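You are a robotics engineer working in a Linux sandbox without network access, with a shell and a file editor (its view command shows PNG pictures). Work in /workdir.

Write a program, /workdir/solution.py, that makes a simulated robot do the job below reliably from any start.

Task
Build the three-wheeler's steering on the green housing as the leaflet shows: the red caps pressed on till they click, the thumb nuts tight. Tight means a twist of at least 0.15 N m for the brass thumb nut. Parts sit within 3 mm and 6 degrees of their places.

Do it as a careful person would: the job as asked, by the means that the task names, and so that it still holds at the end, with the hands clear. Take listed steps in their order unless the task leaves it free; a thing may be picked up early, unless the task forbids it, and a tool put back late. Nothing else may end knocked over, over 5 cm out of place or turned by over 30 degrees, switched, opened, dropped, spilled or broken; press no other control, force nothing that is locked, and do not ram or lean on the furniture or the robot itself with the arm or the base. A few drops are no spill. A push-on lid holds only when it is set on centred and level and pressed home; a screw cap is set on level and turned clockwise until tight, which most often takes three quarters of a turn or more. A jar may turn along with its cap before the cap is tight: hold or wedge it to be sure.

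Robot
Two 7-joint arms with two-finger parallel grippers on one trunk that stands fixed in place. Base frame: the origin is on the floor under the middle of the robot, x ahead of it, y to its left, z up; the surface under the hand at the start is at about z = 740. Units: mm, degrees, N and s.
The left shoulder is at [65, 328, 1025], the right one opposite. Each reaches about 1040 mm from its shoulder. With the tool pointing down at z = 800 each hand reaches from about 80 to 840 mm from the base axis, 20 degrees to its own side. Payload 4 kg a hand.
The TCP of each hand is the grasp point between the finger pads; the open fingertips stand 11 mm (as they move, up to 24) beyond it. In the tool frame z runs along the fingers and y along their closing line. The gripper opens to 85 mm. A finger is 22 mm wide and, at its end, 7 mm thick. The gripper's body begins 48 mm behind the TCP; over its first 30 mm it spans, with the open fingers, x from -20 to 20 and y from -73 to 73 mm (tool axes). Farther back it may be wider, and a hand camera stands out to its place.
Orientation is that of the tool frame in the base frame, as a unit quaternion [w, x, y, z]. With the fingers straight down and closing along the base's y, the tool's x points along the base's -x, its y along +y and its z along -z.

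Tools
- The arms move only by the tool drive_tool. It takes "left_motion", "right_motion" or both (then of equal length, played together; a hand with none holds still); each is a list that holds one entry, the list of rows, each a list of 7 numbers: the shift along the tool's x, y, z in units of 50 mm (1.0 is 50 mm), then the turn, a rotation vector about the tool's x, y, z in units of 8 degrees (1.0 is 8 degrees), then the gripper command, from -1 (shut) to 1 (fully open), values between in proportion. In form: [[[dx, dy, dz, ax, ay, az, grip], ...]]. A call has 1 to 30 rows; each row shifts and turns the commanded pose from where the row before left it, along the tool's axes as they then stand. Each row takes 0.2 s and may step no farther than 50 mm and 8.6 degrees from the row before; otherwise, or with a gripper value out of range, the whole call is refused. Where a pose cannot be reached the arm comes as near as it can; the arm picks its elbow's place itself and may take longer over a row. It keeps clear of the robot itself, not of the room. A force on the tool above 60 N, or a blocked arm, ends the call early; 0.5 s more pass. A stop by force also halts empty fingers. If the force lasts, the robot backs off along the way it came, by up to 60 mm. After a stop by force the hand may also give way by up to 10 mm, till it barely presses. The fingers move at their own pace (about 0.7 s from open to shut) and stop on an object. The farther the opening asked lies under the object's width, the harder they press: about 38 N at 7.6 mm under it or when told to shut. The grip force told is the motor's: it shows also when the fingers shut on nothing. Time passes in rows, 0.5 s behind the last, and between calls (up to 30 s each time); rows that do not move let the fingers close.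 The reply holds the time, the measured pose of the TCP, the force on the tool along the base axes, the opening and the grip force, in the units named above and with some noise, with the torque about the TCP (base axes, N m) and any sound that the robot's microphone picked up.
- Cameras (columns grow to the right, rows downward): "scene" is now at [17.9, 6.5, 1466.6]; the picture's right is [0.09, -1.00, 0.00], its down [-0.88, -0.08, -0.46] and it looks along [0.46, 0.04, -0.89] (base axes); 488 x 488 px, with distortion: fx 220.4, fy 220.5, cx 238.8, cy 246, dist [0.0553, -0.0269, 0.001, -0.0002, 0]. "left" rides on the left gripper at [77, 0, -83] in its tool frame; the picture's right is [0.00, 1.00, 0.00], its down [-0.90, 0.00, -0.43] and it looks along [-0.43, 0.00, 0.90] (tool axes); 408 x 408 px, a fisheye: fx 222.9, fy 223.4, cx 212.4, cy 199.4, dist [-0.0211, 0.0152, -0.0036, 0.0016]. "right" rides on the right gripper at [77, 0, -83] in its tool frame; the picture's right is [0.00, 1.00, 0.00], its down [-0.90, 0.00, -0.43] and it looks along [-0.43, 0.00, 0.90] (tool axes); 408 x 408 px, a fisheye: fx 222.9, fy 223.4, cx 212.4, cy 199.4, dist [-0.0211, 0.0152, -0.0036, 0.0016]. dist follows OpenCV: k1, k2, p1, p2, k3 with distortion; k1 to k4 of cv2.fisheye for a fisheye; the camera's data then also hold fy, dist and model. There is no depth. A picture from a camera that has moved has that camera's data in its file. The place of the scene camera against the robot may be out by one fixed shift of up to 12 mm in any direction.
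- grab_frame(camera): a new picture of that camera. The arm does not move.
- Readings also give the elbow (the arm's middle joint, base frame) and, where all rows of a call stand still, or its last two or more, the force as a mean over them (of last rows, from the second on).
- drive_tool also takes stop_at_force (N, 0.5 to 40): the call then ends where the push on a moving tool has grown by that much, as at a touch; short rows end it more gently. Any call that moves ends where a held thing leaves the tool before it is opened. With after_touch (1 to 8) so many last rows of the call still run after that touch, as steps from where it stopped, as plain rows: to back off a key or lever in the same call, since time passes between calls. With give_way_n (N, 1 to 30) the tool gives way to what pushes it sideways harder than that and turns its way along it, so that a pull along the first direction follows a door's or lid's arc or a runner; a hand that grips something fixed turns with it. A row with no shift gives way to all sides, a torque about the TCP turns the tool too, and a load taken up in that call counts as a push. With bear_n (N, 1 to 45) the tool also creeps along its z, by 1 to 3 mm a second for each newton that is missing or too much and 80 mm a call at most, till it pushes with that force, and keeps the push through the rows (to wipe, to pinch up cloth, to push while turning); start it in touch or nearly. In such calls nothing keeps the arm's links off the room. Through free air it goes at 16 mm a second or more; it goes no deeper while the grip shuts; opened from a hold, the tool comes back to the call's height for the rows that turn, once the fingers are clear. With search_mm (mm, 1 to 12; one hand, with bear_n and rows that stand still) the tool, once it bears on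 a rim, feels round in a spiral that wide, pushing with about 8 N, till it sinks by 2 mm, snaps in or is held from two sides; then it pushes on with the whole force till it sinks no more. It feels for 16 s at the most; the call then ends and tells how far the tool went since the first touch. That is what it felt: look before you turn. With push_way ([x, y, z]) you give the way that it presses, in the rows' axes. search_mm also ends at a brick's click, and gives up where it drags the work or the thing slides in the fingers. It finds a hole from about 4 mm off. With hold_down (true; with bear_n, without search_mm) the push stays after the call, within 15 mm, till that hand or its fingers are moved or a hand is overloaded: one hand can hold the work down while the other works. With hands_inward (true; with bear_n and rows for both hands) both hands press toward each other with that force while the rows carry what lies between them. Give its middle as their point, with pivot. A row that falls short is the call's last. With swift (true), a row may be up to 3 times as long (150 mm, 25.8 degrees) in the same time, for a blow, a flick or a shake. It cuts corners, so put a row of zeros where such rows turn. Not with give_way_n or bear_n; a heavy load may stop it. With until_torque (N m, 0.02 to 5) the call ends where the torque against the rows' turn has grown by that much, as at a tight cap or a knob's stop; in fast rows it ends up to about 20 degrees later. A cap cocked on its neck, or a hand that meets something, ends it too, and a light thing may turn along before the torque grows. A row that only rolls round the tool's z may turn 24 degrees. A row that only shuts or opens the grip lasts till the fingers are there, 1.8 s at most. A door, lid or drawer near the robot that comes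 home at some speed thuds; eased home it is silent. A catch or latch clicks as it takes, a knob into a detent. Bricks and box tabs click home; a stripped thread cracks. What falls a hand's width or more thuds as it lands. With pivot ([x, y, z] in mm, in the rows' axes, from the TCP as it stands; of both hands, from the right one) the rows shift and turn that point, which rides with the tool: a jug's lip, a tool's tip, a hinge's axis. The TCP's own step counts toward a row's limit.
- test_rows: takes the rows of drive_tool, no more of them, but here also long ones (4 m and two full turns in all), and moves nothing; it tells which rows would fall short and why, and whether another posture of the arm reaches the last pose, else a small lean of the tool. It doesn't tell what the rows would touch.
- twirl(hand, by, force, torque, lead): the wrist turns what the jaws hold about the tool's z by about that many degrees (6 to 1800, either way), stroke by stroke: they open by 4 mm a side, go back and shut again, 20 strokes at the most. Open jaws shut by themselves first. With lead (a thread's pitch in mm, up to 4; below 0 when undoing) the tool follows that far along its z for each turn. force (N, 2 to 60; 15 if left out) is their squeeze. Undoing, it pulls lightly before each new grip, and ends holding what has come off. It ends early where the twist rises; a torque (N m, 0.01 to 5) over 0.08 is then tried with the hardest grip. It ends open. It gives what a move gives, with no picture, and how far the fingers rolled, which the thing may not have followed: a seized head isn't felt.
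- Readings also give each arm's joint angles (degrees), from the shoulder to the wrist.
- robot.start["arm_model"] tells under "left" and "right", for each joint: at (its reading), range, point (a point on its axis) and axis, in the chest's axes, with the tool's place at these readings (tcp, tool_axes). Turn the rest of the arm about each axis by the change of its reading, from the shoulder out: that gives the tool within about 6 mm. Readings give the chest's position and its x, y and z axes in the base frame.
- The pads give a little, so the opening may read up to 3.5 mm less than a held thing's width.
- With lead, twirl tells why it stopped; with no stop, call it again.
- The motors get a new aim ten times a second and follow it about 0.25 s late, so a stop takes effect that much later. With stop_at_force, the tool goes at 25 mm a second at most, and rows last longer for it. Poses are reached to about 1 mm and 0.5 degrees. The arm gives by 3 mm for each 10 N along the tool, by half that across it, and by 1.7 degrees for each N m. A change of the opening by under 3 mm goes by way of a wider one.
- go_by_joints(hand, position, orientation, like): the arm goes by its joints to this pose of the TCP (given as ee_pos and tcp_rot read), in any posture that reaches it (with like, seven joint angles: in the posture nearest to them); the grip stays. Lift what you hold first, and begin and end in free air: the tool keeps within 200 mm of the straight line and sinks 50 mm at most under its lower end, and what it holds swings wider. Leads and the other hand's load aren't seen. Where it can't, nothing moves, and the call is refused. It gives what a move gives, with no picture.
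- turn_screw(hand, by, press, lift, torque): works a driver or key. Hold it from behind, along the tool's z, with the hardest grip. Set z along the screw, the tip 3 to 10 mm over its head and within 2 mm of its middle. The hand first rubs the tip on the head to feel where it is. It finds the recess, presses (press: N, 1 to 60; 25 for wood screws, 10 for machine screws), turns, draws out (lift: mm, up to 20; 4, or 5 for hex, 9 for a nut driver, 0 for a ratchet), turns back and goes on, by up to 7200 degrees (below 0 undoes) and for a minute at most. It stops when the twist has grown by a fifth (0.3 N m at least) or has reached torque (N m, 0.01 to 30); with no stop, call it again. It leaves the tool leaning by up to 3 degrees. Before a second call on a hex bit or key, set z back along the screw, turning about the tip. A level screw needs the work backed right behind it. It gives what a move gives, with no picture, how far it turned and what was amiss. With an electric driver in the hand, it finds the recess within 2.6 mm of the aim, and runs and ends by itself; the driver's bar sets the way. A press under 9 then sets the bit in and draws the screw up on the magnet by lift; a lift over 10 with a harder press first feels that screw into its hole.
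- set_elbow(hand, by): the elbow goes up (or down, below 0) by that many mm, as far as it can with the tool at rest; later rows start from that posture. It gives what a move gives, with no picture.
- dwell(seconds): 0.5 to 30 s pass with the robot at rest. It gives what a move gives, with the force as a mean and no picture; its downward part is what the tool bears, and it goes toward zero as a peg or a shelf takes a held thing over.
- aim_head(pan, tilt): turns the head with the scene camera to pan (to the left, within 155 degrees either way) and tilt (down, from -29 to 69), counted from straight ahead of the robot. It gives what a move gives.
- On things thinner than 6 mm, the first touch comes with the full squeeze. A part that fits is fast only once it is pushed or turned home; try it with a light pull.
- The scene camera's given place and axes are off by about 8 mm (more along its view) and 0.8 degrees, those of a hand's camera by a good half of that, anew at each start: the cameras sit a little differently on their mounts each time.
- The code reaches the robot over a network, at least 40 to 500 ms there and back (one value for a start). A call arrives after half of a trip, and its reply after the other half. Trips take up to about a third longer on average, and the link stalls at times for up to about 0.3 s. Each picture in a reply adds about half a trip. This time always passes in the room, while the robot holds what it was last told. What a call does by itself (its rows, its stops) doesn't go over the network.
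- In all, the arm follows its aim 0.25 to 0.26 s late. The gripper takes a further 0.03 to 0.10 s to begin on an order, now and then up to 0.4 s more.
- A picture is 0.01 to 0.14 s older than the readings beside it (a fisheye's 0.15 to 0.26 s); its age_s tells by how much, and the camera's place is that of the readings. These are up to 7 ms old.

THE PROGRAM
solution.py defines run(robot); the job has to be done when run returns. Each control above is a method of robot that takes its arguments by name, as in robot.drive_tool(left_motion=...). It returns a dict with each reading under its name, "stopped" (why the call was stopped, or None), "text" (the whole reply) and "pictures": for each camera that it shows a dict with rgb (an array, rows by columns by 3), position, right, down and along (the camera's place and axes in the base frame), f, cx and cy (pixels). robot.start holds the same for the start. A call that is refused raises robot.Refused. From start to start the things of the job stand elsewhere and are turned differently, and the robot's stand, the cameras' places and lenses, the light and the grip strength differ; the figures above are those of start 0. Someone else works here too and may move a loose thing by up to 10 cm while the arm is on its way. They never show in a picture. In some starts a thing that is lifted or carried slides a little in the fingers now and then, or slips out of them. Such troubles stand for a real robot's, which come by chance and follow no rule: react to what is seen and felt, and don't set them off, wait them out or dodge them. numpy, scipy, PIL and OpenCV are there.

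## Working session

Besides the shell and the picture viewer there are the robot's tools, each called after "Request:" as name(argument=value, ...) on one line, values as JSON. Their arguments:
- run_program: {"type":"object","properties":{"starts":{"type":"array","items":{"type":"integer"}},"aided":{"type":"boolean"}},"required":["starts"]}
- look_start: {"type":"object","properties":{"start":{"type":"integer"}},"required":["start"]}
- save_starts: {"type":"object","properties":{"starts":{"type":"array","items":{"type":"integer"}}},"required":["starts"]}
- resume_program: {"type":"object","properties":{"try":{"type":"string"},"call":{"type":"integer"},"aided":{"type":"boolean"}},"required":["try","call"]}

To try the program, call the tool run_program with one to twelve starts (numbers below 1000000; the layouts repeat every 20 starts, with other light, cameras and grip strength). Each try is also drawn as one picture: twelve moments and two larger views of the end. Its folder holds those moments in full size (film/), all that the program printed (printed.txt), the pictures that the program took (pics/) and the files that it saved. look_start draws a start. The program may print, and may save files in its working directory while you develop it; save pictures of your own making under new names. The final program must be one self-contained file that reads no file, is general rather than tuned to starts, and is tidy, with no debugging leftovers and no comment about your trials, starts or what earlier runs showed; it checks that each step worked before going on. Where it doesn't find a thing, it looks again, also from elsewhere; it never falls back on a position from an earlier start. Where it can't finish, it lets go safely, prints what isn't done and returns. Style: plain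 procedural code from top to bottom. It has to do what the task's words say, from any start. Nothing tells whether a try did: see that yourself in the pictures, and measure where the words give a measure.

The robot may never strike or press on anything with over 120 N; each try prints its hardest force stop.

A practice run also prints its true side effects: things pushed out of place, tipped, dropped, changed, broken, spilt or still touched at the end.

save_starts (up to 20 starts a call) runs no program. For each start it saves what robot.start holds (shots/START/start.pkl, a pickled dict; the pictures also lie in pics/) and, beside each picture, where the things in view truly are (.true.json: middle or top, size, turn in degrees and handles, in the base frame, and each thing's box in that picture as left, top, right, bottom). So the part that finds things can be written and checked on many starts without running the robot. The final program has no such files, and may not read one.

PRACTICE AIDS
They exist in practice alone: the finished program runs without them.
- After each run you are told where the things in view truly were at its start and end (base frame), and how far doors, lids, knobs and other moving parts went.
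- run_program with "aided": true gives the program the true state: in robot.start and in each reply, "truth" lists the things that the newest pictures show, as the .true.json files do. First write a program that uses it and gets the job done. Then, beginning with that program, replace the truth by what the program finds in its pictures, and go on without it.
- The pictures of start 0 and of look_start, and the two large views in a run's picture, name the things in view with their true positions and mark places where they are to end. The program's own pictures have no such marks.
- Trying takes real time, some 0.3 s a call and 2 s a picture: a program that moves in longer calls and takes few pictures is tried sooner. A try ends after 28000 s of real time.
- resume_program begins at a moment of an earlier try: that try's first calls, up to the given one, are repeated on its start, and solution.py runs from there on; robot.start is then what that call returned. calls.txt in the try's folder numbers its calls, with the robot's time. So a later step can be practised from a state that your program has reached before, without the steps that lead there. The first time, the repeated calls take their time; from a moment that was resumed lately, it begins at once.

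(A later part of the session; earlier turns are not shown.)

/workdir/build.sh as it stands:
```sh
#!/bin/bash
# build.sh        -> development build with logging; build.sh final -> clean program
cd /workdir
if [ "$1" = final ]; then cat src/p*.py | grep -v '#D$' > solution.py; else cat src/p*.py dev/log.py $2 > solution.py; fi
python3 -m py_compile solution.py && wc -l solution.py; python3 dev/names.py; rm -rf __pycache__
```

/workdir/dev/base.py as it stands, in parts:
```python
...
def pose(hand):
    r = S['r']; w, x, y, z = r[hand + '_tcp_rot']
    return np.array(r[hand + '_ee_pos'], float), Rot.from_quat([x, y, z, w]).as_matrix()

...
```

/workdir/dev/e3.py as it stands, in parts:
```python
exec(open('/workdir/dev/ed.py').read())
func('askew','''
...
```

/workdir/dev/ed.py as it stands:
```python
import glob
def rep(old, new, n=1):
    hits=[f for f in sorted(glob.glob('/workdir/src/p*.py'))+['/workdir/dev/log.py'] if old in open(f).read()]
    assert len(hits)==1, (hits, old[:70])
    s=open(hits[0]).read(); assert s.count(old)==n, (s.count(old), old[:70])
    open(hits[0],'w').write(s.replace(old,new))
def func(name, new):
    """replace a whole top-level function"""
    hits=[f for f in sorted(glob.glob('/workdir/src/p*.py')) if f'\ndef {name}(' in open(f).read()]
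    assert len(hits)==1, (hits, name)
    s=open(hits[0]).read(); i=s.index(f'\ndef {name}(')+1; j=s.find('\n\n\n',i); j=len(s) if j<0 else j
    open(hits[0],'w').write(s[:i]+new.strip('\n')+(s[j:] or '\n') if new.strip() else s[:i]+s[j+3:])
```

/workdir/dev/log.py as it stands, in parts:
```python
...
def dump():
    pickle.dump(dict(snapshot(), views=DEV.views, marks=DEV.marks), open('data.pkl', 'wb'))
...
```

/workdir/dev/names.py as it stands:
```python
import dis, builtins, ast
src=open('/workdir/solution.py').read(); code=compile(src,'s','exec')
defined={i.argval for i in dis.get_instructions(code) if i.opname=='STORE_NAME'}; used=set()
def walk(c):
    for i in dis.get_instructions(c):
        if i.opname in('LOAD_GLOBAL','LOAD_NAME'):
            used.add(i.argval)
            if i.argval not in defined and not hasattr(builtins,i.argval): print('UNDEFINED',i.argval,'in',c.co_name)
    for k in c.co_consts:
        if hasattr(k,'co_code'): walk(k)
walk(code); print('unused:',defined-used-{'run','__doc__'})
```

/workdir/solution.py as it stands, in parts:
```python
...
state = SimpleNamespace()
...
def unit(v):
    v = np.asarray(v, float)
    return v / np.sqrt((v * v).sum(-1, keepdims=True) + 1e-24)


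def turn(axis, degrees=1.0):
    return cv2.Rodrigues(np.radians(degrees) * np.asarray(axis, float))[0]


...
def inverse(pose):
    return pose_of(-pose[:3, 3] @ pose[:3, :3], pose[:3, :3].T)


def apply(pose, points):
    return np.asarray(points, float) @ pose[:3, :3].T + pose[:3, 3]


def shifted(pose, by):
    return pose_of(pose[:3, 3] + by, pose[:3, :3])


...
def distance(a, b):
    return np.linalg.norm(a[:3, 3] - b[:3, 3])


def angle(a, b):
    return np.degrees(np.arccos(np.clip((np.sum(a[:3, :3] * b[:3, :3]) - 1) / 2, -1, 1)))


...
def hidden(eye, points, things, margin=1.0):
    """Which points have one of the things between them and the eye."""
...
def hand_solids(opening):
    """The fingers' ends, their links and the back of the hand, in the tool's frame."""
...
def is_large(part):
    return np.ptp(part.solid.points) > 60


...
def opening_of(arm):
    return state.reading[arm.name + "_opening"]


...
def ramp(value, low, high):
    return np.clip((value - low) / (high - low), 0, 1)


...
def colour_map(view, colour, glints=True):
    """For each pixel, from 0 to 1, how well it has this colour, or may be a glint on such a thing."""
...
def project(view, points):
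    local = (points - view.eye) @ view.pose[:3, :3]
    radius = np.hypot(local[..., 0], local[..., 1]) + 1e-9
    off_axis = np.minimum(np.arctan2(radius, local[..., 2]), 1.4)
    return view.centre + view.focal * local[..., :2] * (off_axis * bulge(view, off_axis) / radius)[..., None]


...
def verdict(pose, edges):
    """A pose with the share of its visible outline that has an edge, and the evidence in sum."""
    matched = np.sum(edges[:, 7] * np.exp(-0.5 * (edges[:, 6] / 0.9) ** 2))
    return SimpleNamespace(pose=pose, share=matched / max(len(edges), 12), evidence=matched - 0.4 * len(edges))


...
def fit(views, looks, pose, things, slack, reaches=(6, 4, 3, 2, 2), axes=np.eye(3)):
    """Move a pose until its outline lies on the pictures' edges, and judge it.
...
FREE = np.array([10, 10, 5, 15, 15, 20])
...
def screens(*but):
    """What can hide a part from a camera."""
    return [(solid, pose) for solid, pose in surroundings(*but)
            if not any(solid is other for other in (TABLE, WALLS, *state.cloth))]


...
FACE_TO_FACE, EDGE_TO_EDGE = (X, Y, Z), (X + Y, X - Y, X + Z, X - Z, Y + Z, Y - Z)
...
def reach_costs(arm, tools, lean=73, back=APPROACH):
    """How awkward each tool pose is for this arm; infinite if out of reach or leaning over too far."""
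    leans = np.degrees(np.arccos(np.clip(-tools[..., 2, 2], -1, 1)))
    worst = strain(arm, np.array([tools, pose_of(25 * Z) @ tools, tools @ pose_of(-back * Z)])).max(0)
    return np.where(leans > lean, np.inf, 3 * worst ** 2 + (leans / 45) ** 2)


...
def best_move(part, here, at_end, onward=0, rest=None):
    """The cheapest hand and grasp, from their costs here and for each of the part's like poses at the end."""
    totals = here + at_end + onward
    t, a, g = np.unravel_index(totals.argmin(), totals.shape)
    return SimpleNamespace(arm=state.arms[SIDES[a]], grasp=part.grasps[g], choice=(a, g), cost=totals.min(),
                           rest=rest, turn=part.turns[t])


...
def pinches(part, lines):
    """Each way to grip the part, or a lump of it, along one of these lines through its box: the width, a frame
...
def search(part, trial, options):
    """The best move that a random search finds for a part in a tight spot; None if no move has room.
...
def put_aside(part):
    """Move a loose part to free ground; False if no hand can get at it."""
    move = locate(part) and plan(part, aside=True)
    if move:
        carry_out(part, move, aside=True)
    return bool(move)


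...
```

```bash
cd /workdir && awk 'length>125 {print FILENAME": "FNR": "$0}' solution.py; awk 'length>120' solution.py | wc -l; python3 -m pyflakes solution.py 2>&1 | head; grep -n -B1 -A3 -E "^# -{10}" solution.py | grep -v -E "^--$" | head -70
```

```text
solution.py: 534:         if astray or distance(aims[0], now) > 60 or "bear_n" in options or "measured one" in (state.reading["stopped"] or ""):
solution.py: 914:     _, _, stats, middles = cv2.connectedComponentsWithStats(((colour_map(view, colour, False) > 0.5) & mask).astype(np.uint8))
solution.py: 1034:                 place = np.linalg.solve(pulls.sum(0) + 0.003 * np.eye(3), np.einsum("nij,nj->i", pulls, points) + 0.003 * point)
solution.py: 1199:         views.append(look(arm, place, 200 if is_large(part) else 165, heading + 25 * part.misses, pitch, screens(part), views))
solution.py: 1257:     own, other = (fit(views, one.looks, pose, screens(part), FREE) for one, pose in ((part, part.pose), (twin, mirrored(part.pose))))
solution.py: 1319:                                              (links, tool, things, way, 1.5), (fingers, shifted(tool, way), hard, 90 * Z, 0)):
solution.py: 1341:     costs = np.stack([reach_costs(arm, tools, **limits) for arm in state.arms.values()], 1) + [grasp.cost / 2 for grasp in grasps]
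solution.py: 1516:     cost = reach_costs(arm, np.array([tool, shifted(tool, stroke)])).max() + abs(run_up) / 8 + off_centre / 2 - 15 * gain ** 0.5
solution.py: 1580:     feet = [min(apply(pose, part.looks[0][1].points), key=lambda point: point[2]) for pose in (move.pose, carried(part, arm))]
solution.py: 1631:     load = [(part.solid, shifted(pose, 3 * Z))] + [(solid, shifted(arm.aim, 3 * Z)) for solid in hand_solids(opening_of(arm))]
solution.py: 1944:     drive(arm, [turned_about(arm.aim, goal[:3, 3], turn(goal[:3, 2], step)) for step in np.linspace(0, by, 20)], stop_at_force=6)
solution.py: 1973:         if found.share > 0.45 and distance(part.pose, goal) < 3 * margin and tilt < 6 * margin and angle(part.pose, goal) < 12:
29
python3.13: No module named pyflakes
20-
21:# ---------------------------------------------------------------- poses
22-
23-def unit(v):
24-    v = np.asarray(v, float)
79-
80:# ---------------------------------------------------------------- solids
81-# A solid is a union of convex lumps, each given by its corner points.
82-
83-BEARINGS = unit(np.unique(np.round(
228-
229:# ---------------------------------------------------------------- the parts
230-
231-def new_grasp(pose, width, cost, kind="plain"):
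232-    """A grasp, as the tool's pose in the part's frame, the width gripped and how little it is liked."""
419-
420:# ---------------------------------------------------------------- the arms
421-
422-def make_arm(name, side):
423-    """Work out the arm's measures by turning the maker's model to its zero posture."""
656-
657:# ---------------------------------------------------------------- pictures
658-
659-def ramp(value, low, high):
660-    return np.clip((value - low) / (high - low), 0, 1)
750-
751:# ---------------------------------------------------------------- fitting outlines
752-
753-def outline(view, solid, pose, spacing):
754-    """Points on the solid's outline as this camera sees it, and the outline's direction there."""
858-
859:# ---------------------------------------------------------------- the housing and the cameras' mounts
860-
861-CAMERA_PLACE, CAMERA_WAY = np.array([77, 0, -83]), np.array([-0.43, 0, 0.903])
862-HOUSING_LOOKS = [("green", DECK)]
983-
984:# ---------------------------------------------------------------- finding the parts
985-
986-def screens(*but):
987-    """What can hide a part from a camera."""
1292-
1293:# ---------------------------------------------------------------- choosing grasps
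1294-
1295-APPROACH = 55.0
1296-REGRASP_COST = 4.0
1563-
1564:# ---------------------------------------------------------------- picking and putting down
1565-
1566-IN_HAND = np.array([0.8, 0.5, 0.25, 0.5, 1.5, 0.7])
1567-SLID = np.array([0.35, 0.5, 4, 0.7, 4, 1])
1708-
1709:# ---------------------------------------------------------------- fitting parts
1710-
1711-ASTRAY = {"block": 2.2, "knuckle": 10}
1712-
1994-
1995:# ---------------------------------------------------------------- the job
1996-
1997-COCKED = {"knuckle": 2.5, "plate": 0.6}
1998-HELD_BY = {"block": "cap", "bush": "cap", "knuckle": "cap", "rod": "cap", "plate": "nut"}
```

```bash
cd /workdir && awk 'length>120 && length<=125 {print FNR": "$0}' solution.py
```

```text
343:     rests = [unit(up) * [1, side, 1] for up in ([0, 57, 82], [-58, 57, 58], [-78, 63, 0], [-58, 57, -58], [0, 57, -82], -Y)]
472:     forearm = np.stack([np.cos(swing) * np.sin(lean + bend), np.sin(swing) * np.sin(lean + bend), np.cos(lean + bend)], -1)
684:                 shares += [ramp(bright, 0.83, 0.91) * ramp(vivid, 0.14, 0.24) * (off < 35), ramp(view.rgb[..., 1], 240, 252)]
898:     changes = np.array([(dh, dp, da) for dh in range(-180, 180, 15) for dp in range(-30, 50, 8) for da in (0, 40, 90, 160)])
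1020:             if 0.5 * least * middle < area < 2 * middle * most and not hidden(view.eye, (place + 8 * ray)[None], others)[0]:
1078:     votes = np.mean([sample(colour_map(view, colour), project(view, grid.reshape(-1, 61, 3))) for view in views], axis=0)
1087:     return [centred(part, up_turn(ways[best]).T @ turn(X, 90) @ turn(Y, roll), middles[best]) for roll in range(0, 360, 30)]
1223:     return verdict(pose, edges[np.abs(apply(inverse(pose), edges[:, :3])[:, 1]) < 15]).evidence + 4.5 * (pose[2, 2] > 0.9)
1233:     poses = [fit(views, part.looks, rolled(part, level, roll), screens(part), LYING, (3, 2)).pose for roll in (best, 0, 180)]
1375:     """Poses in which the part could be put down on free ground, the likely cost of each grasp there, and their risks."""
1432:             move = best_move(part, here, checked[n, g], np.where(np.arange(len(part.grasps)) == g, 0, np.inf), places[n])
1531:     moves = [trial(part, things, arm, options[dice.integers(len(options))], dice.uniform(-1, 1, 8) * dice.uniform(0.3, 1))
1548:         return search(part, try_pinch, pinches(part, FACE_TO_FACE)) or search(part, try_pinch, pinches(part, EDGE_TO_EDGE))
1595:     """Close the fingers on the part, a little deeper after a miss; False if it has moved or is not gripped as planned."""
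1668:     slid = max((fit([view], part.looks, guess, things, scale * SLID, (4 * scale, 4, 3, 2, 2), axes) for guess in guesses),
1737:     views = [look(arm, (0, 0, 0), 240, -arm.side * heading, pitch) for heading, pitch in ((150, 85), (60, 55), (240, 55))]
2044:     return any(gap(other.solid, other.pose, part.solid, part.pose) < (80 if is_large(other) else 25) and put_aside(other)
```

```bash
cd /workdir && cp solution.py /tmp/before.py && python3 - <<'EOF'
exec(open('dev/ed.py').read())
def wrap(a, b, indent): rep(a + ' ' + b, a + '\n' + ' ' * indent + b)
rep('''        if astray or distance(aims[0], now) > 60 or "bear_n" in options or "measured one" in (state.reading["stopped"] or ""):''',
'''        if (astray or distance(aims[0], now) > 60 or "bear_n" in options
                or "measured one" in (state.reading["stopped"] or "")):''')
rep("cv2.connectedComponentsWithStats(((colour_map(view, colour, False) > 0.5) & mask)", "cv2.connectedComponentsWithStats(\n        ((colour_map(view, colour, False) > 0.5) & mask)")
wrap("np.linalg.solve(pulls.sum(0) + 0.003 * np.eye(3),", 'np.einsum("nij,nj->i"', 40)
wrap("heading + 25 * part.misses, pitch,", "screens(part), views))", 26)
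wrap("(fit(views, one.looks, pose, screens(part), FREE)", "for one, pose in", 18)
wrap("(links, tool, things, way, 1.5),", "(fingers, shifted(tool, way)", 45)
rep("    costs = np.stack([reach_costs(arm, tools, **limits) for arm in state.arms.values()], 1) + [grasp.cost / 2 for grasp in grasps]",
    "    costs = (np.stack([reach_costs(arm, tools, **limits) for arm in state.arms.values()], 1)\n             + [grasp.cost / 2 for grasp in grasps])")
rep("    cost = reach_costs(arm, np.array([tool, shifted(tool, stroke)])).max() + abs(run_up) / 8 + off_centre / 2 - 15 * gain ** 0.5",
    "    cost = (reach_costs(arm, np.array([tool, shifted(tool, stroke)])).max()\n            + abs(run_up) / 8 + off_centre / 2 - 15 * gain ** 0.5)")
wrap("key=lambda point: point[2])", "for pose in (move.pose", 12)
rep("    load = [(part.solid, shifted(pose, 3 * Z))] + [(solid, shifted(arm.aim, 3 * Z)) for solid in hand_solids(opening_of(arm))]",
    "    load = ([(part.solid, shifted(pose, 3 * Z))]\n            + [(solid, shifted(arm.aim, 3 * Z)) for solid in hand_solids(opening_of(arm))])")
wrap("for step in np.linspace(0, by, 20)],", "stop_at_force=6)", 10)
rep("        if found.share > 0.45 and distance(part.pose, goal) < 3 * margin and tilt < 6 * margin and angle(part.pose, goal) < 12:",
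    "        if (found.share > 0.45 and distance(part.pose, goal) < 3 * margin\n                and tilt < 6 * margin and angle(part.pose, goal) < 12):")
wrap("rests = [unit(up) * [1, side, 1]", "for up in ([0, 57, 82]", 13)
wrap("np.sin(swing) * np.sin(lean + bend),", "np.cos(lean + bend)], -1)", 24)
wrap("ramp(vivid, 0.14, 0.24) * (off < 35),", "ramp(view.rgb[..., 1], 240, 252)]", 27)
wrap("for dh in range(-180, 180, 15)", "for dp in range(-30, 50, 8)", 24)
rep("            if 0.5 * least * middle < area < 2 * middle * most and not hidden(view.eye, (place + 8 * ray)[None], others)[0]:",
    "            if (0.5 * least * middle < area < 2 * middle * most\n                    and not hidden(view.eye, (place + 8 * ray)[None], others)[0]):")
wrap("project(view, grid.reshape(-1, 61, 3)))", "for view in views], axis=0)", 21)
wrap("turn(Y, roll), middles[best])", "for roll in range(0, 360, 30)]", 12)
rep("    return verdict(pose, edges[np.abs(apply(inverse(pose), edges[:, :3])[:, 1]) < 15]).evidence + 4.5 * (pose[2, 2] > 0.9)",
    "    return (verdict(pose, edges[np.abs(apply(inverse(pose), edges[:, :3])[:, 1]) < 15]).evidence\n            + 4.5 * (pose[2, 2] > 0.9))")
wrap("LYING, (3, 2)).pose", "for roll in (best, 0, 180)]", 13)
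rep("Poses in which the part could be put down on free ground, the likely cost of each grasp there, and their risks.", "Poses in which to put the part down on free ground, the likely cost of each grasp there, and their risks.")
wrap("best_move(part, here, checked[n, g],", "np.where(np.arange", 29)
wrap("options[dice.integers(len(options))],", "dice.uniform(-1, 1, 8)", 19)
rep("        return search(part, try_pinch, pinches(part, FACE_TO_FACE)) or search(part, try_pinch, pinches(part, EDGE_TO_EDGE))",
    "        return (search(part, try_pinch, pinches(part, FACE_TO_FACE))\n                or search(part, try_pinch, pinches(part, EDGE_TO_EDGE)))")
rep("Close the fingers on the part, a little deeper after a miss; False if it has moved or is not gripped as planned.", "Grip the part, a little deeper after a miss; False if it has moved or is not gripped as planned.")
rep("(4 * scale, 4, 3, 2, 2), axes) for guess in guesses),\n               key=by_evidence)", "(4 * scale, 4, 3, 2, 2), axes)\n                for guess in guesses), key=by_evidence)")
wrap("240, -arm.side * heading, pitch)", "for heading, pitch in ((150, 85)", 13)
rep("(80 if is_large(other) else 25) and put_aside(other)\n               for other in others)", "(80 if is_large(other) else 25)\n               and put_aside(other) for other in others)")
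EOF
./build.sh final; awk 'length>120' solution.py | wc -l; python3 - <<'EOF'
import ast
def t(f):
    m=ast.parse(open(f).read())
    for n in ast.walk(m):
        if isinstance(n,(ast.FunctionDef,ast.Module)) and ast.get_docstring(n): n.body=n.body[1:]
    return ast.dump(m)
print(t('/tmp/before.py')==t('/workdir/solution.py'))
EOF
rm -rf src_034; cp -r src src_034; md5sum solution.py
```

```text
2162 solution.py
unused: set()
0
True
53feba31b241f22bae125337018d5cd6  solution.py
```

Request:
run_program(starts=[161,162,163,164,165,166,167,169,170,171])

```text
start 161: the program ran to its end; ended at 1596 s after 634 calls; force stops 0; side effects: none; picture: runs/034_start161/film.png
truly, at the start (base frame, mm): white nylon bush middle [616.0, 231.0, 762.0], turned -90.0 degrees; pink wheel knuckle middle [560.0, 181.0, 777.0], turned -11.0 degrees; yellow return block middle [637.0, -68.0, 760.0], turned -149.0 degrees; white nylon bush middle [616.0, -159.0, 762.0], turned -90.0 degrees; pink wheel knuckle middle [701.0, -277.0, 782.0], turned 12.0 degrees; yellow return block middle [518.0, -259.0, 748.0], turned -56.0 degrees; silver track rod middle [826.0, 141.0, 772.0], turned -90.0 degrees; blue clamp plate middle [826.0, -69.0, 766.0], turned -90.0 degrees; orange reflector middle [700.0, -178.0, 766.0], turned -179.0 degrees; red push-on cap middle [616.0, 291.0, 766.0], turned 90.0 degrees; brass thumb nut middle [616.0, 351.0, 766.0], turned 90.0 degrees; red push-on cap middle [616.0, -219.0, 766.0], turned 90.0 degrees; brass thumb nut middle [616.0, -279.0, 766.0], turned 90.0 degrees; green steering housing middle [687.0, 36.0, 811.0], turned -90.0 degrees; steering board middle [716.0, 36.0, 776.0], turned -90.0 degrees
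truly, at the end (base frame, mm): pink wheel knuckle middle [681.0, 129.0, 807.0], turned -90.0 degrees; yellow return block middle [636.0, 54.0, 800.0], turned 91.0 degrees; pink wheel knuckle middle [684.0, -56.0, 807.0], turned -89.0 degrees; yellow return block middle [636.0, 17.0, 800.0], turned -89.0 degrees; silver track rod middle [636.0, 36.0, 813.0], turned -89.0 degrees; blue clamp plate middle [686.0, 36.0, 825.0], turned -89.0 degrees; orange reflector middle [609.0, 35.0, 806.0], turned 91.0 degrees; red push-on cap middle [635.0, 104.0, 821.0], turned 101.0 degrees; brass thumb nut middle [686.0, 68.0, 835.0], turned 71.0 degrees; red push-on cap middle [637.0, -33.0, 821.0], turned 176.0 degrees; brass thumb nut middle [686.0, 4.0, 835.0], turned -1.0 degrees
The steering is built.

start 162: the program ran to its end; ended at 1651 s after 690 calls; force stops 0; side effects: none; picture: runs/034_start162/film.png
truly, at the start (base frame, mm): white nylon bush middle [566.0, 231.0, 762.0], turned -90.0 degrees; pink wheel knuckle middle [796.0, 519.0, 769.0], turned -2.0 degrees; yellow return block middle [524.0, 124.0, 760.0], turned -66.0 degrees; white nylon bush middle [566.0, -159.0, 762.0], turned -90.0 degrees; pink wheel knuckle middle [693.0, -305.0, 782.0], turned -7.0 degrees; yellow return block middle [628.0, -281.0, 760.0], turned -90.0 degrees; silver track rod middle [621.0, 457.0, 750.0], turned -18.0 degrees; blue clamp plate middle [776.0, -69.0, 766.0], turned -90.0 degrees; orange reflector middle [470.0, -15.0, 754.0], turned -177.0 degrees; red push-on cap middle [566.0, 291.0, 766.0], turned 90.0 degrees; brass thumb nut middle [566.0, 351.0, 766.0], turned 90.0 degrees; red push-on cap middle [566.0, -219.0, 766.0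], turned 90.0 degrees; brass thumb nut middle [566.0, -279.0, 766.0], turned 90.0 degrees; green steering housing middle [637.0, 36.0, 811.0], turned -90.0 degrees; steering board middle [666.0, 36.0, 776.0], turned -90.0 degrees
truly, at the end (base frame, mm): pink wheel knuckle middle [632.0, 129.0, 807.0], turned -90.0 degrees; yellow return block middle [587.0, 55.0, 800.0], turned -90.0 degrees; pink wheel knuckle middle [633.0, -56.0, 807.0], turned -89.0 degrees; yellow return block middle [587.0, 18.0, 800.0], turned 90.0 degrees; silver track rod middle [586.0, 36.0, 813.0], turned -90.0 degrees; blue clamp plate middle [636.0, 36.0, 825.0], turned -90.0 degrees; orange reflector middle [559.0, 36.0, 806.0], turned -89.0 degrees; red push-on cap middle [586.0, 105.0, 821.0], turned 97.0 degrees; brass thumb nut middle [636.0, 68.0, 835.0], turned 66.0 degrees; red push-on cap middle [587.0, -33.0, 821.0], turned 160.0 degrees; brass thumb nut middle [636.0, 4.0, 835.0], turned 54.0 degrees
The steering is built.

start 163: the program ran to its end; ended at 1724 s after 690 calls; force stops 0; side effects: none; picture: runs/034_start163/film.png
truly, at the start (base frame, mm): white nylon bush middle [516.0, 281.0, 762.0], turned -90.0 degrees; pink wheel knuckle middle [742.0, 431.0, 777.0], turned -180.0 degrees; yellow return block middle [672.0, 143.0, 760.0], turned 32.0 degrees; white nylon bush middle [516.0, -109.0, 762.0], turned -90.0 degrees; pink wheel knuckle middle [658.0, -205.0, 782.0], turned -63.0 degrees; yellow return block middle [658.0, 23.0, 760.0], turned -99.0 degrees; silver track rod middle [726.0, 191.0, 772.0], turned -90.0 degrees; blue clamp plate middle [726.0, -19.0, 766.0], turned -90.0 degrees; orange reflector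 middle [478.0, 110.0, 766.0], turned -92.0 degrees; red push-on cap middle [516.0, 341.0, 766.0], turned 90.0 degrees; brass thumb nut middle [516.0, 401.0, 766.0], turned 90.0 degrees; red push-on cap middle [516.0, -169.0, 766.0], turned 90.0 degrees; brass thumb nut middle [516.0, -229.0, 766.0], turned 90.0 degrees; green steering housing middle [588.0, 86.0, 811.0], turned -90.0 degrees; steering board middle [616.0, 86.0, 776.0], turned -90.0 degrees
truly, at the end (base frame, mm): pink wheel knuckle middle [582.0, 179.0, 807.0], turned -90.0 degrees; yellow return block middle [535.0, 104.0, 800.0], turned 90.0 degrees; pink wheel knuckle middle [583.0, -6.0, 807.0], turned -89.0 degrees; yellow return block middle [536.0, 68.0, 800.0], turned -91.0 degrees; silver track rod middle [536.0, 86.0, 813.0], turned -90.0 degrees; blue clamp plate middle [586.0, 87.0, 825.0], turned -90.0 degrees; orange reflector middle [508.0, 86.0, 806.0], turned 90.0 degrees; red push-on cap middle [535.0, 155.0, 821.0], turned 103.0 degrees; brass thumb nut middle [586.0, 118.0, 835.0], turned 77.0 degrees; red push-on cap middle [536.0, 17.0, 821.0], turned 137.0 degrees; brass thumb nut middle [586.0, 54.0, 835.0], turned 74.0 degrees; green steering housing middle [587.0, 86.0, 811.0], turned -90.0 degrees; red towel middle [425.0, -659.0, 759.0], its own corners [[329.0, -710.0, 758.0], [354.0, -578.0, 743.0], [364.0, -581.0, 758.0], [449.0, -731.0, 781.0]], 29% lying open; steering board middle [616.0, 86.0, 776.0], turned -90.0 degrees
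The steering is built.

start 164: the program ran to its end; ended at 1591 s after 642 calls; force stops 0; side effects: none; picture: runs/034_start164/film.png
truly, at the start (base frame, mm): white nylon bush middle [516.0, 281.0, 762.0], turned -90.0 degrees; pink wheel knuckle middle [830.0, 401.0, 770.0], turned -12.0 degrees; yellow return block middle [558.0, 461.0, 760.0], turned 40.0 degrees; white nylon bush middle [516.0, -109.0, 762.0], turned -90.0 degrees; pink wheel knuckle middle [623.0, -275.0, 782.0], turned 131.0 degrees; yellow return block middle [468.0, -148.0, 760.0], turned -31.0 degrees; silver track rod middle [577.0, 264.0, 769.0], turned -106.0 degrees; blue clamp plate middle [726.0, -19.0, 766.0], turned -90.0 degrees; orange reflector middle [609.0, -71.0, 766.0], turned -171.0 degrees; red push-on cap middle [516.0, 341.0, 766.0], turned 90.0 degrees; brass thumb nut middle [516.0, 401.0, 766.0], turned 90.0 degrees; red push-on cap middle [516.0, -169.0, 766.0], turned 90.0 degrees; brass thumb nut middle [516.0, -229.0, 766.0], turned 90.0 degrees; green steering housing middle [587.0, 86.0, 811.0], turned -90.0 degrees; steering board middle [616.0, 86.0, 776.0], turned -90.0 degrees; teal t-shirt middle [726.0, -438.0, 775.0], its own corners (two of the hem, then the upper outer ends) [[731.0, -357.0, 742.0], [749.0, -433.0, 741.0], [628.0, -454.0, 741.0], [799.0, -377.0, 743.0]], the middle of its top edge [674.0, -530.0, 742.0], 17% lying open
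truly, at the end (base frame, mm): pink wheel knuckle middle [582.0, 178.0, 807.0], turned -90.0 degrees; yellow return block middle [536.0, 104.0, 800.0], turned -89.0 degrees; pink wheel knuckle middle [583.0, -7.0, 807.0], turned -89.0 degrees; yellow return block middle [537.0, 67.0, 800.0], turned 90.0 degrees; silver track rod middle [536.0, 85.0, 813.0], turned -89.0 degrees; blue clamp plate middle [586.0, 86.0, 825.0], turned -90.0 degrees; orange reflector middle [509.0, 85.0, 806.0], turned -90.0 degrees; red push-on cap middle [535.0, 154.0, 821.0], turned 104.0 degrees; brass thumb nut middle [586.0, 118.0, 835.0], turned 63.0 degrees; red push-on cap middle [537.0, 16.0, 821.0], turned 163.0 degrees; brass thumb nut middle [586.0, 54.0, 835.0], turned 71.0 degrees; green steering housing middle [588.0, 86.0, 811.0], turned -89.0 degrees; red towel middle [425.0, -659.0, 759.0], its own corners [[329.0, -710.0, 758.0], [354.0, -578.0, 743.0], [364.0, -581.0, 758.0], [449.0, -730.0, 781.0]], 29% lying open; steering board middle [616.0, 86.0, 776.0], turned -90.0 degrees
The steering is built.

start 165: the program ran to its end; ended at 1747 s after 640 calls; force stops 0; side effects: none; picture: runs/034_start165/film.png
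truly, at the start (base frame, mm): white nylon bush middle [516.0, 231.0, 762.0], turned -90.0 degrees; pink wheel knuckle middle [701.0, 502.0, 770.0], turned 65.0 degrees; yellow return block middle [478.0, 195.0, 760.0], turned 24.0 degrees; white nylon bush middle [516.0, -159.0, 762.0], turned -90.0 degrees; pink wheel knuckle middle [881.0, -200.0, 777.0], turned 90.0 degrees; yellow return block middle [664.0, 147.0, 760.0], turned -102.0 degrees; silver track rod middle [655.0, 252.0, 769.0], turned 2.0 degrees; blue clamp plate middle [726.0, -69.0, 766.0], turned -90.0 degrees; orange reflector middle [658.0, -14.0, 766.0], turned -85.0 degrees; red push-on cap middle [516.0, 291.0, 766.0], turned 90.0 degrees; brass thumb nut middle [516.0, 351.0, 766.0], turned 90.0 degrees; red push-on cap middle [516.0, -219.0, 766.0], turned 90.0 degrees; brass thumb nut middle [516.0, -279.0, 766.0], turned 90.0 degrees; green steering housing middle [588.0, 36.0, 811.0], turned -90.0 degrees; steering board middle [616.0, 36.0, 776.0], turned -90.0 degrees
truly, at the end (base frame, mm): pink wheel knuckle middle [581.0, 128.0, 807.0], turned -89.0 degrees; yellow return block middle [536.0, 53.0, 800.0], turned 91.0 degrees; pink wheel knuckle middle [584.0, -57.0, 807.0], turned -88.0 degrees; yellow return block middle [536.0, 17.0, 800.0], turned -89.0 degrees; silver track rod middle [536.0, 34.0, 813.0], turned -89.0 degrees; blue clamp plate middle [586.0, 36.0, 825.0], turned -90.0 degrees; orange reflector middle [509.0, 34.0, 806.0], turned -89.0 degrees; red push-on cap middle [535.0, 103.0, 821.0], turned 113.0 degrees; brass thumb nut middle [586.0, 68.0, 835.0], turned 49.0 degrees; red push-on cap middle [537.0, -34.0, 821.0], turned 161.0 degrees;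 brass thumb nut middle [586.0, 4.0, 835.0], turned 80.0 degrees; green steering housing middle [587.0, 36.0, 811.0], turned -89.0 degrees; red towel middle [425.0, -709.0, 759.0], its own corners [[329.0, -760.0, 758.0], [354.0, -628.0, 743.0], [364.0, -631.0, 758.0], [449.0, -781.0, 781.0]], 29% lying open
The steering is built.

start 166: the program ran to its end; ended at 2072 s after 993 calls; force stops 0; side effects: none; picture: runs/034_start166/film.png
truly, at the start (base frame, mm): white nylon bush middle [516.0, 281.0, 762.0], turned -90.0 degrees; pink wheel knuckle middle [636.0, 421.0, 782.0], turned 18.0 degrees; yellow return block middle [676.0, 3.0, 760.0], turned 6.0 degrees; white nylon bush middle [516.0, -109.0, 762.0], turned -90.0 degrees; pink wheel knuckle middle [624.0, -179.0, 782.0], turned 81.0 degrees; yellow return block middle [678.0, 153.0, 760.0], turned -27.0 degrees; silver track rod middle [726.0, 191.0, 772.0], turned -90.0 degrees; blue clamp plate middle [726.0, -19.0, 766.0], turned -90.0 degrees; orange reflector middle [605.0, -23.0, 766.0], turned -138.0 degrees; red push-on cap middle [516.0, 341.0, 766.0], turned 90.0 degrees; brass thumb nut middle [516.0, 401.0, 766.0], turned 90.0 degrees; red push-on cap middle [516.0, -169.0, 766.0], turned 90.0 degrees; brass thumb nut middle [516.0, -229.0, 766.0], turned 90.0 degrees; green steering housing middle [587.0, 86.0, 811.0], turned -90.0 degrees; steering board middle [616.0, 86.0, 776.0], turned -90.0 degrees
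truly, at the end (base frame, mm): white nylon bush middle [516.0, 281.0, 762.0], turned -90.0 degrees; pink wheel knuckle middle [636.0, 421.0, 782.0], turned 18.0 degrees; yellow return block middle [676.0, 3.0, 760.0], turned 6.0 degrees; white nylon bush middle [516.0, -109.0, 762.0], turned -90.0 degrees; pink wheel knuckle middle [624.0, -179.0, 782.0], turned 81.0 degrees; yellow return block middle [646.0, 160.0, 760.0], turned -13.0 degrees; silver track rod middle [678.0, 227.0, 762.0], turned -103.0 degrees; blue clamp plate middle [726.0, -19.0, 766.0], turned -90.0 degrees; orange reflector middle [508.0, 85.0, 806.0], turned -89.0 degrees; red push-on cap middle [516.0, 341.0, 766.0], turned 90.0 degrees; brass thumb nut middle [516.0, 401.0, 766.0], turned 90.0 degrees; red push-on cap middle [516.0, -169.0, 766.0], turned 90.0 degrees; brass thumb nut middle [516.0, -229.0, 766.0], turned 90.0 degrees; green steering housing middle [587.0, 86.0, 811.0], turned -90.0 degrees; red towel middle [425.0, -659.0, 759.0], its own corners [[329.0, -710.0, 758.0], [354.0, -578.0, 743.0], [364.0, -581.0, 758.0], [449.0, -730.0, 781.0]], 29% lying open; steering board middle [616.0, 86.0, 776.0], turned -90.0 degrees
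Not fitted: block, block, bush, bush, knuckle, knuckle, rod, cap, cap, plate, nut, nut

start 167: the program ran to its end; ended at 1979 s after 831 calls; force stops 0; side effects: none; picture: runs/034_start167/film.png
truly, at the start (base frame, mm): white nylon bush middle [516.0, 231.0, 762.0], turned -90.0 degrees; pink wheel knuckle middle [629.0, 496.0, 770.0], turned 145.0 degrees; yellow return block middle [707.0, 255.0, 760.0], turned 13.0 degrees; white nylon bush middle [516.0, -159.0, 762.0], turned -90.0 degrees; pink wheel knuckle middle [711.0, -316.0, 782.0], turned 73.0 degrees; yellow return block middle [637.0, -137.0, 760.0], turned -45.0 degrees; silver track rod middle [726.0, 141.0, 772.0], turned -90.0 degrees; blue clamp plate middle [726.0, -69.0, 766.0], turned -90.0 degrees; orange reflector middle [428.0, -280.0, 754.0], turned 7.0 degrees; red push-on cap middle [516.0, 291.0, 766.0], turned 90.0 degrees; brass thumb nut middle [516.0, 351.0, 766.0], turned 90.0 degrees; red push-on cap middle [516.0, -219.0, 766.0], turned 90.0 degrees; brass thumb nut middle [516.0, -279.0, 766.0], turned 90.0 degrees; green steering housing middle [587.0, 36.0, 811.0], turned -90.0 degrees; steering board middle [616.0, 36.0, 776.0], turned -90.0 degrees
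truly, at the end (base frame, mm): pink wheel knuckle middle [581.0, 129.0, 807.0], turned -89.0 degrees; yellow return block middle [536.0, 54.0, 800.0], turned -89.0 degrees; pink wheel knuckle middle [584.0, -56.0, 807.0], turned -89.0 degrees; yellow return block middle [536.0, 18.0, 800.0], turned -89.0 degrees; silver track rod middle [536.0, 35.0, 813.0], turned -89.0 degrees; blue clamp plate middle [586.0, 36.0, 825.0], turned -89.0 degrees; orange reflector middle [509.0, 35.0, 806.0], turned -89.0 degrees; red push-on cap middle [535.0, 104.0, 821.0], turned 104.0 degrees; brass thumb nut middle [586.0, 68.0, 835.0], turned 64.0 degrees; red push-on cap middle [537.0, -34.0, 821.0], turned -173.0 degrees; brass thumb nut middle [586.0, 4.0, 835.0], turned 55.0 degrees; green steering housing middle [587.0, 36.0, 811.0], turned -89.0 degrees; red towel middle [425.0, -709.0, 759.0], its own corners [[329.0, -760.0, 758.0], [354.0, -628.0, 743.0], [364.0, -631.0, 758.0], [449.0, -780.0, 781.0]], 29% lying open
The steering is built.

start 169: the program ran to its end; ended at 1784 s after 705 calls; force stops 0; side effects: none; picture: runs/034_start169/film.png
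truly, at the start (base frame, mm): white nylon bush middle [516.0, 131.0, 762.0], turned -90.0 degrees; pink wheel knuckle middle [574.0, 444.0, 770.0], turned -13.0 degrees; yellow return block middle [449.0, 195.0, 748.0], turned -7.0 degrees; white nylon bush middle [516.0, -259.0, 762.0], turned -90.0 degrees; pink wheel knuckle middle [727.0, -389.0, 782.0], turned -168.0 degrees; yellow return block middle [565.0, -233.0, 760.0], turned 47.0 degrees; silver track rod middle [658.0, 139.0, 769.0], turned 166.0 degrees; blue clamp plate middle [726.0, -169.0, 766.0], turned -90.0 degrees; orange reflector middle [648.0, -142.0, 766.0], turned 71.0 degrees; red push-on cap middle [516.0, 191.0, 766.0], turned 90.0 degrees; brass thumb nut middle [516.0, 251.0, 766.0], turned 90.0 degrees; red push-on cap middle [516.0, -319.0, 766.0], turned 90.0 degrees; brass thumb nut middle [516.0, -379.0, 766.0], turned 90.0 degrees; green steering housing middle [588.0, -64.0, 811.0], turned -90.0 degrees; steering board middle [616.0, -64.0, 776.0], turned -90.0 degrees
truly, at the end (base frame, mm): pink wheel knuckle middle [582.0, 29.0, 807.0], turned -90.0 degrees; yellow return block middle [536.0, -46.0, 800.0], turned -89.0 degrees; pink wheel knuckle middle [583.0, -156.0, 807.0], turned -89.0 degrees; yellow return block middle [536.0, -82.0, 800.0], turned 91.0 degrees; silver track rod middle [536.0, -64.0, 813.0], turned 91.0 degrees; blue clamp plate middle [586.0, -64.0, 825.0], turned -90.0 degrees; orange reflector middle [508.0, -64.0, 806.0], turned 90.0 degrees; red push-on cap middle [535.0, 5.0, 821.0], turned 114.0 degrees; brass thumb nut middle [586.0, -32.0, 835.0], turned 55.0 degrees; red push-on cap middle [537.0, -133.0, 821.0], turned 165.0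 degrees; brass thumb nut middle [586.0, -96.0, 835.0], turned 70.0 degrees; green steering housing middle [588.0, -64.0, 811.0], turned -90.0 degrees
The steering is built.

start 170: the program ran to its end; ended at 1692 s after 701 calls; force stops 0; side effects: none; picture: runs/034_start170/film.png
truly, at the start (base frame, mm): white nylon bush middle [516.0, 231.0, 762.0], turned -90.0 degrees; pink wheel knuckle middle [457.0, 246.0, 777.0], turned -2.0 degrees; yellow return block middle [635.0, 147.0, 760.0], turned 95.0 degrees; white nylon bush middle [516.0, -159.0, 762.0], turned -90.0 degrees; pink wheel knuckle middle [835.0, -224.0, 770.0], turned -5.0 degrees; yellow return block middle [452.0, -12.0, 748.0], turned 79.0 degrees; silver track rod middle [708.0, 219.0, 770.0], turned -84.0 degrees; blue clamp plate middle [726.0, -69.0, 766.0], turned -90.0 degrees; orange reflector middle [668.0, 80.0, 766.0], turned -14.0 degrees; red push-on cap middle [516.0, 291.0, 766.0], turned 90.0 degrees; brass thumb nut middle [516.0, 351.0, 766.0], turned 90.0 degrees; red push-on cap middle [516.0, -219.0, 766.0], turned 90.0 degrees; brass thumb nut middle [516.0, -279.0, 766.0], turned 90.0 degrees; green steering housing middle [587.0, 36.0, 811.0], turned -90.0 degrees; steering board middle [616.0, 36.0, 776.0], turned -90.0 degrees
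truly, at the end (base frame, mm): pink wheel knuckle middle [583.0, 129.0, 807.0], turned -91.0 degrees; yellow return block middle [536.0, 54.0, 800.0], turned 89.0 degrees; pink wheel knuckle middle [582.0, -56.0, 807.0], turned -90.0 degrees; yellow return block middle [536.0, 18.0, 800.0], turned 89.0 degrees; silver track rod middle [536.0, 36.0, 813.0], turned -91.0 degrees; blue clamp plate middle [586.0, 36.0, 825.0], turned -90.0 degrees; orange reflector middle [508.0, 37.0, 806.0], turned 89.0 degrees; red push-on cap middle [537.0, 105.0, 821.0], turned 101.0 degrees; brass thumb nut middle [586.0, 68.0, 835.0], turned 54.0 degrees; red push-on cap middle [535.0, -32.0, 821.0], turned 172.0 degrees; brass thumb nut middle [586.0, 4.0, 835.0], turned 41.0 degrees; green steering housing middle [588.0, 36.0, 811.0], turned -91.0 degrees
The steering is built.

start 171: the program ran to its end; ended at 1566 s after 641 calls; force stops 0; side effects: none; picture: runs/034_start171/film.png
truly, at the start (base frame, mm): white nylon bush middle [516.0, 231.0, 762.0], turned -90.0 degrees; pink wheel knuckle middle [763.0, 343.0, 781.0], turned -78.0 degrees; yellow return block middle [661.0, 308.0, 760.0], turned 162.0 degrees; white nylon bush middle [516.0, -159.0, 762.0], turned -90.0 degrees; pink wheel knuckle middle [376.0, -50.0, 770.0], turned 7.0 degrees; yellow return block middle [580.0, -343.0, 760.0], turned -177.0 degrees; silver track rod middle [650.0, 201.0, 769.0], turned -39.0 degrees; blue clamp plate middle [726.0, -69.0, 766.0], turned -90.0 degrees; orange reflector middle [517.0, -370.0, 743.0], turned 125.0 degrees; red push-on cap middle [516.0, 291.0, 766.0], turned 90.0 degrees; brass thumb nut middle [516.0, 351.0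, 766.0], turned 90.0 degrees; red push-on cap middle [516.0, -219.0, 766.0], turned 90.0 degrees; brass thumb nut middle [516.0, -279.0, 766.0], turned 90.0 degrees; green steering housing middle [588.0, 36.0, 811.0], turned -90.0 degrees; steering board middle [616.0, 36.0, 776.0], turned -90.0 degrees
truly, at the end (base frame, mm): pink wheel knuckle middle [581.0, 128.0, 807.0], turned -89.0 degrees; yellow return block middle [535.0, 53.0, 800.0], turned -89.0 degrees; pink wheel knuckle middle [584.0, -57.0, 807.0], turned -89.0 degrees; yellow return block middle [537.0, 17.0, 800.0], turned -89.0 degrees; silver track rod middle [536.0, 35.0, 813.0], turned -89.0 degrees; blue clamp plate middle [586.0, 35.0, 825.0], turned -89.0 degrees; orange reflector middle [508.0, 34.0, 806.0], turned -89.0 degrees; red push-on cap middle [535.0, 103.0, 821.0], turned 99.0 degrees; brass thumb nut middle [586.0, 67.0, 835.0], turned 57.0 degrees; red push-on cap middle [537.0, -34.0, 821.0], turned 171.0 degrees; brass thumb nut middle [586.0, 3.0, 835.0], turned 45.0 degrees; green steering housing middle [588.0, 35.0, 811.0], turned -89.0 degrees; red towel middle [425.0, -709.0, 759.0], its own corners [[329.0, -760.0, 758.0], [354.0, -628.0, 743.0], [364.0, -631.0, 758.0], [449.0, -781.0, 781.0]], 29% lying open
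The steering is built.
```

```bash
cd /workdir && md5sum solution.py && ls runs/034_start166 && ls runs/034_start166/pics | wc -l && cat runs/034_start166/printed.txt | tail -30 && ls runs/034_start166/film
```

```text
53feba31b241f22bae125337018d5cd6  solution.py
calls.txt
film
film.png
pics
printed.txt
solution.py
570
Not fitted: block, block, bush, bush, knuckle, knuckle, rod, cap, cap, plate, nut, nut
00_0s.png
01_53s.png
02_109s.png
03_183s.png
04_287s.png
05_450s.png
06_738s.png
07_914s.png
08_1130s.png
09_1400s.png
10_1724s.png
11_2072s.png
```

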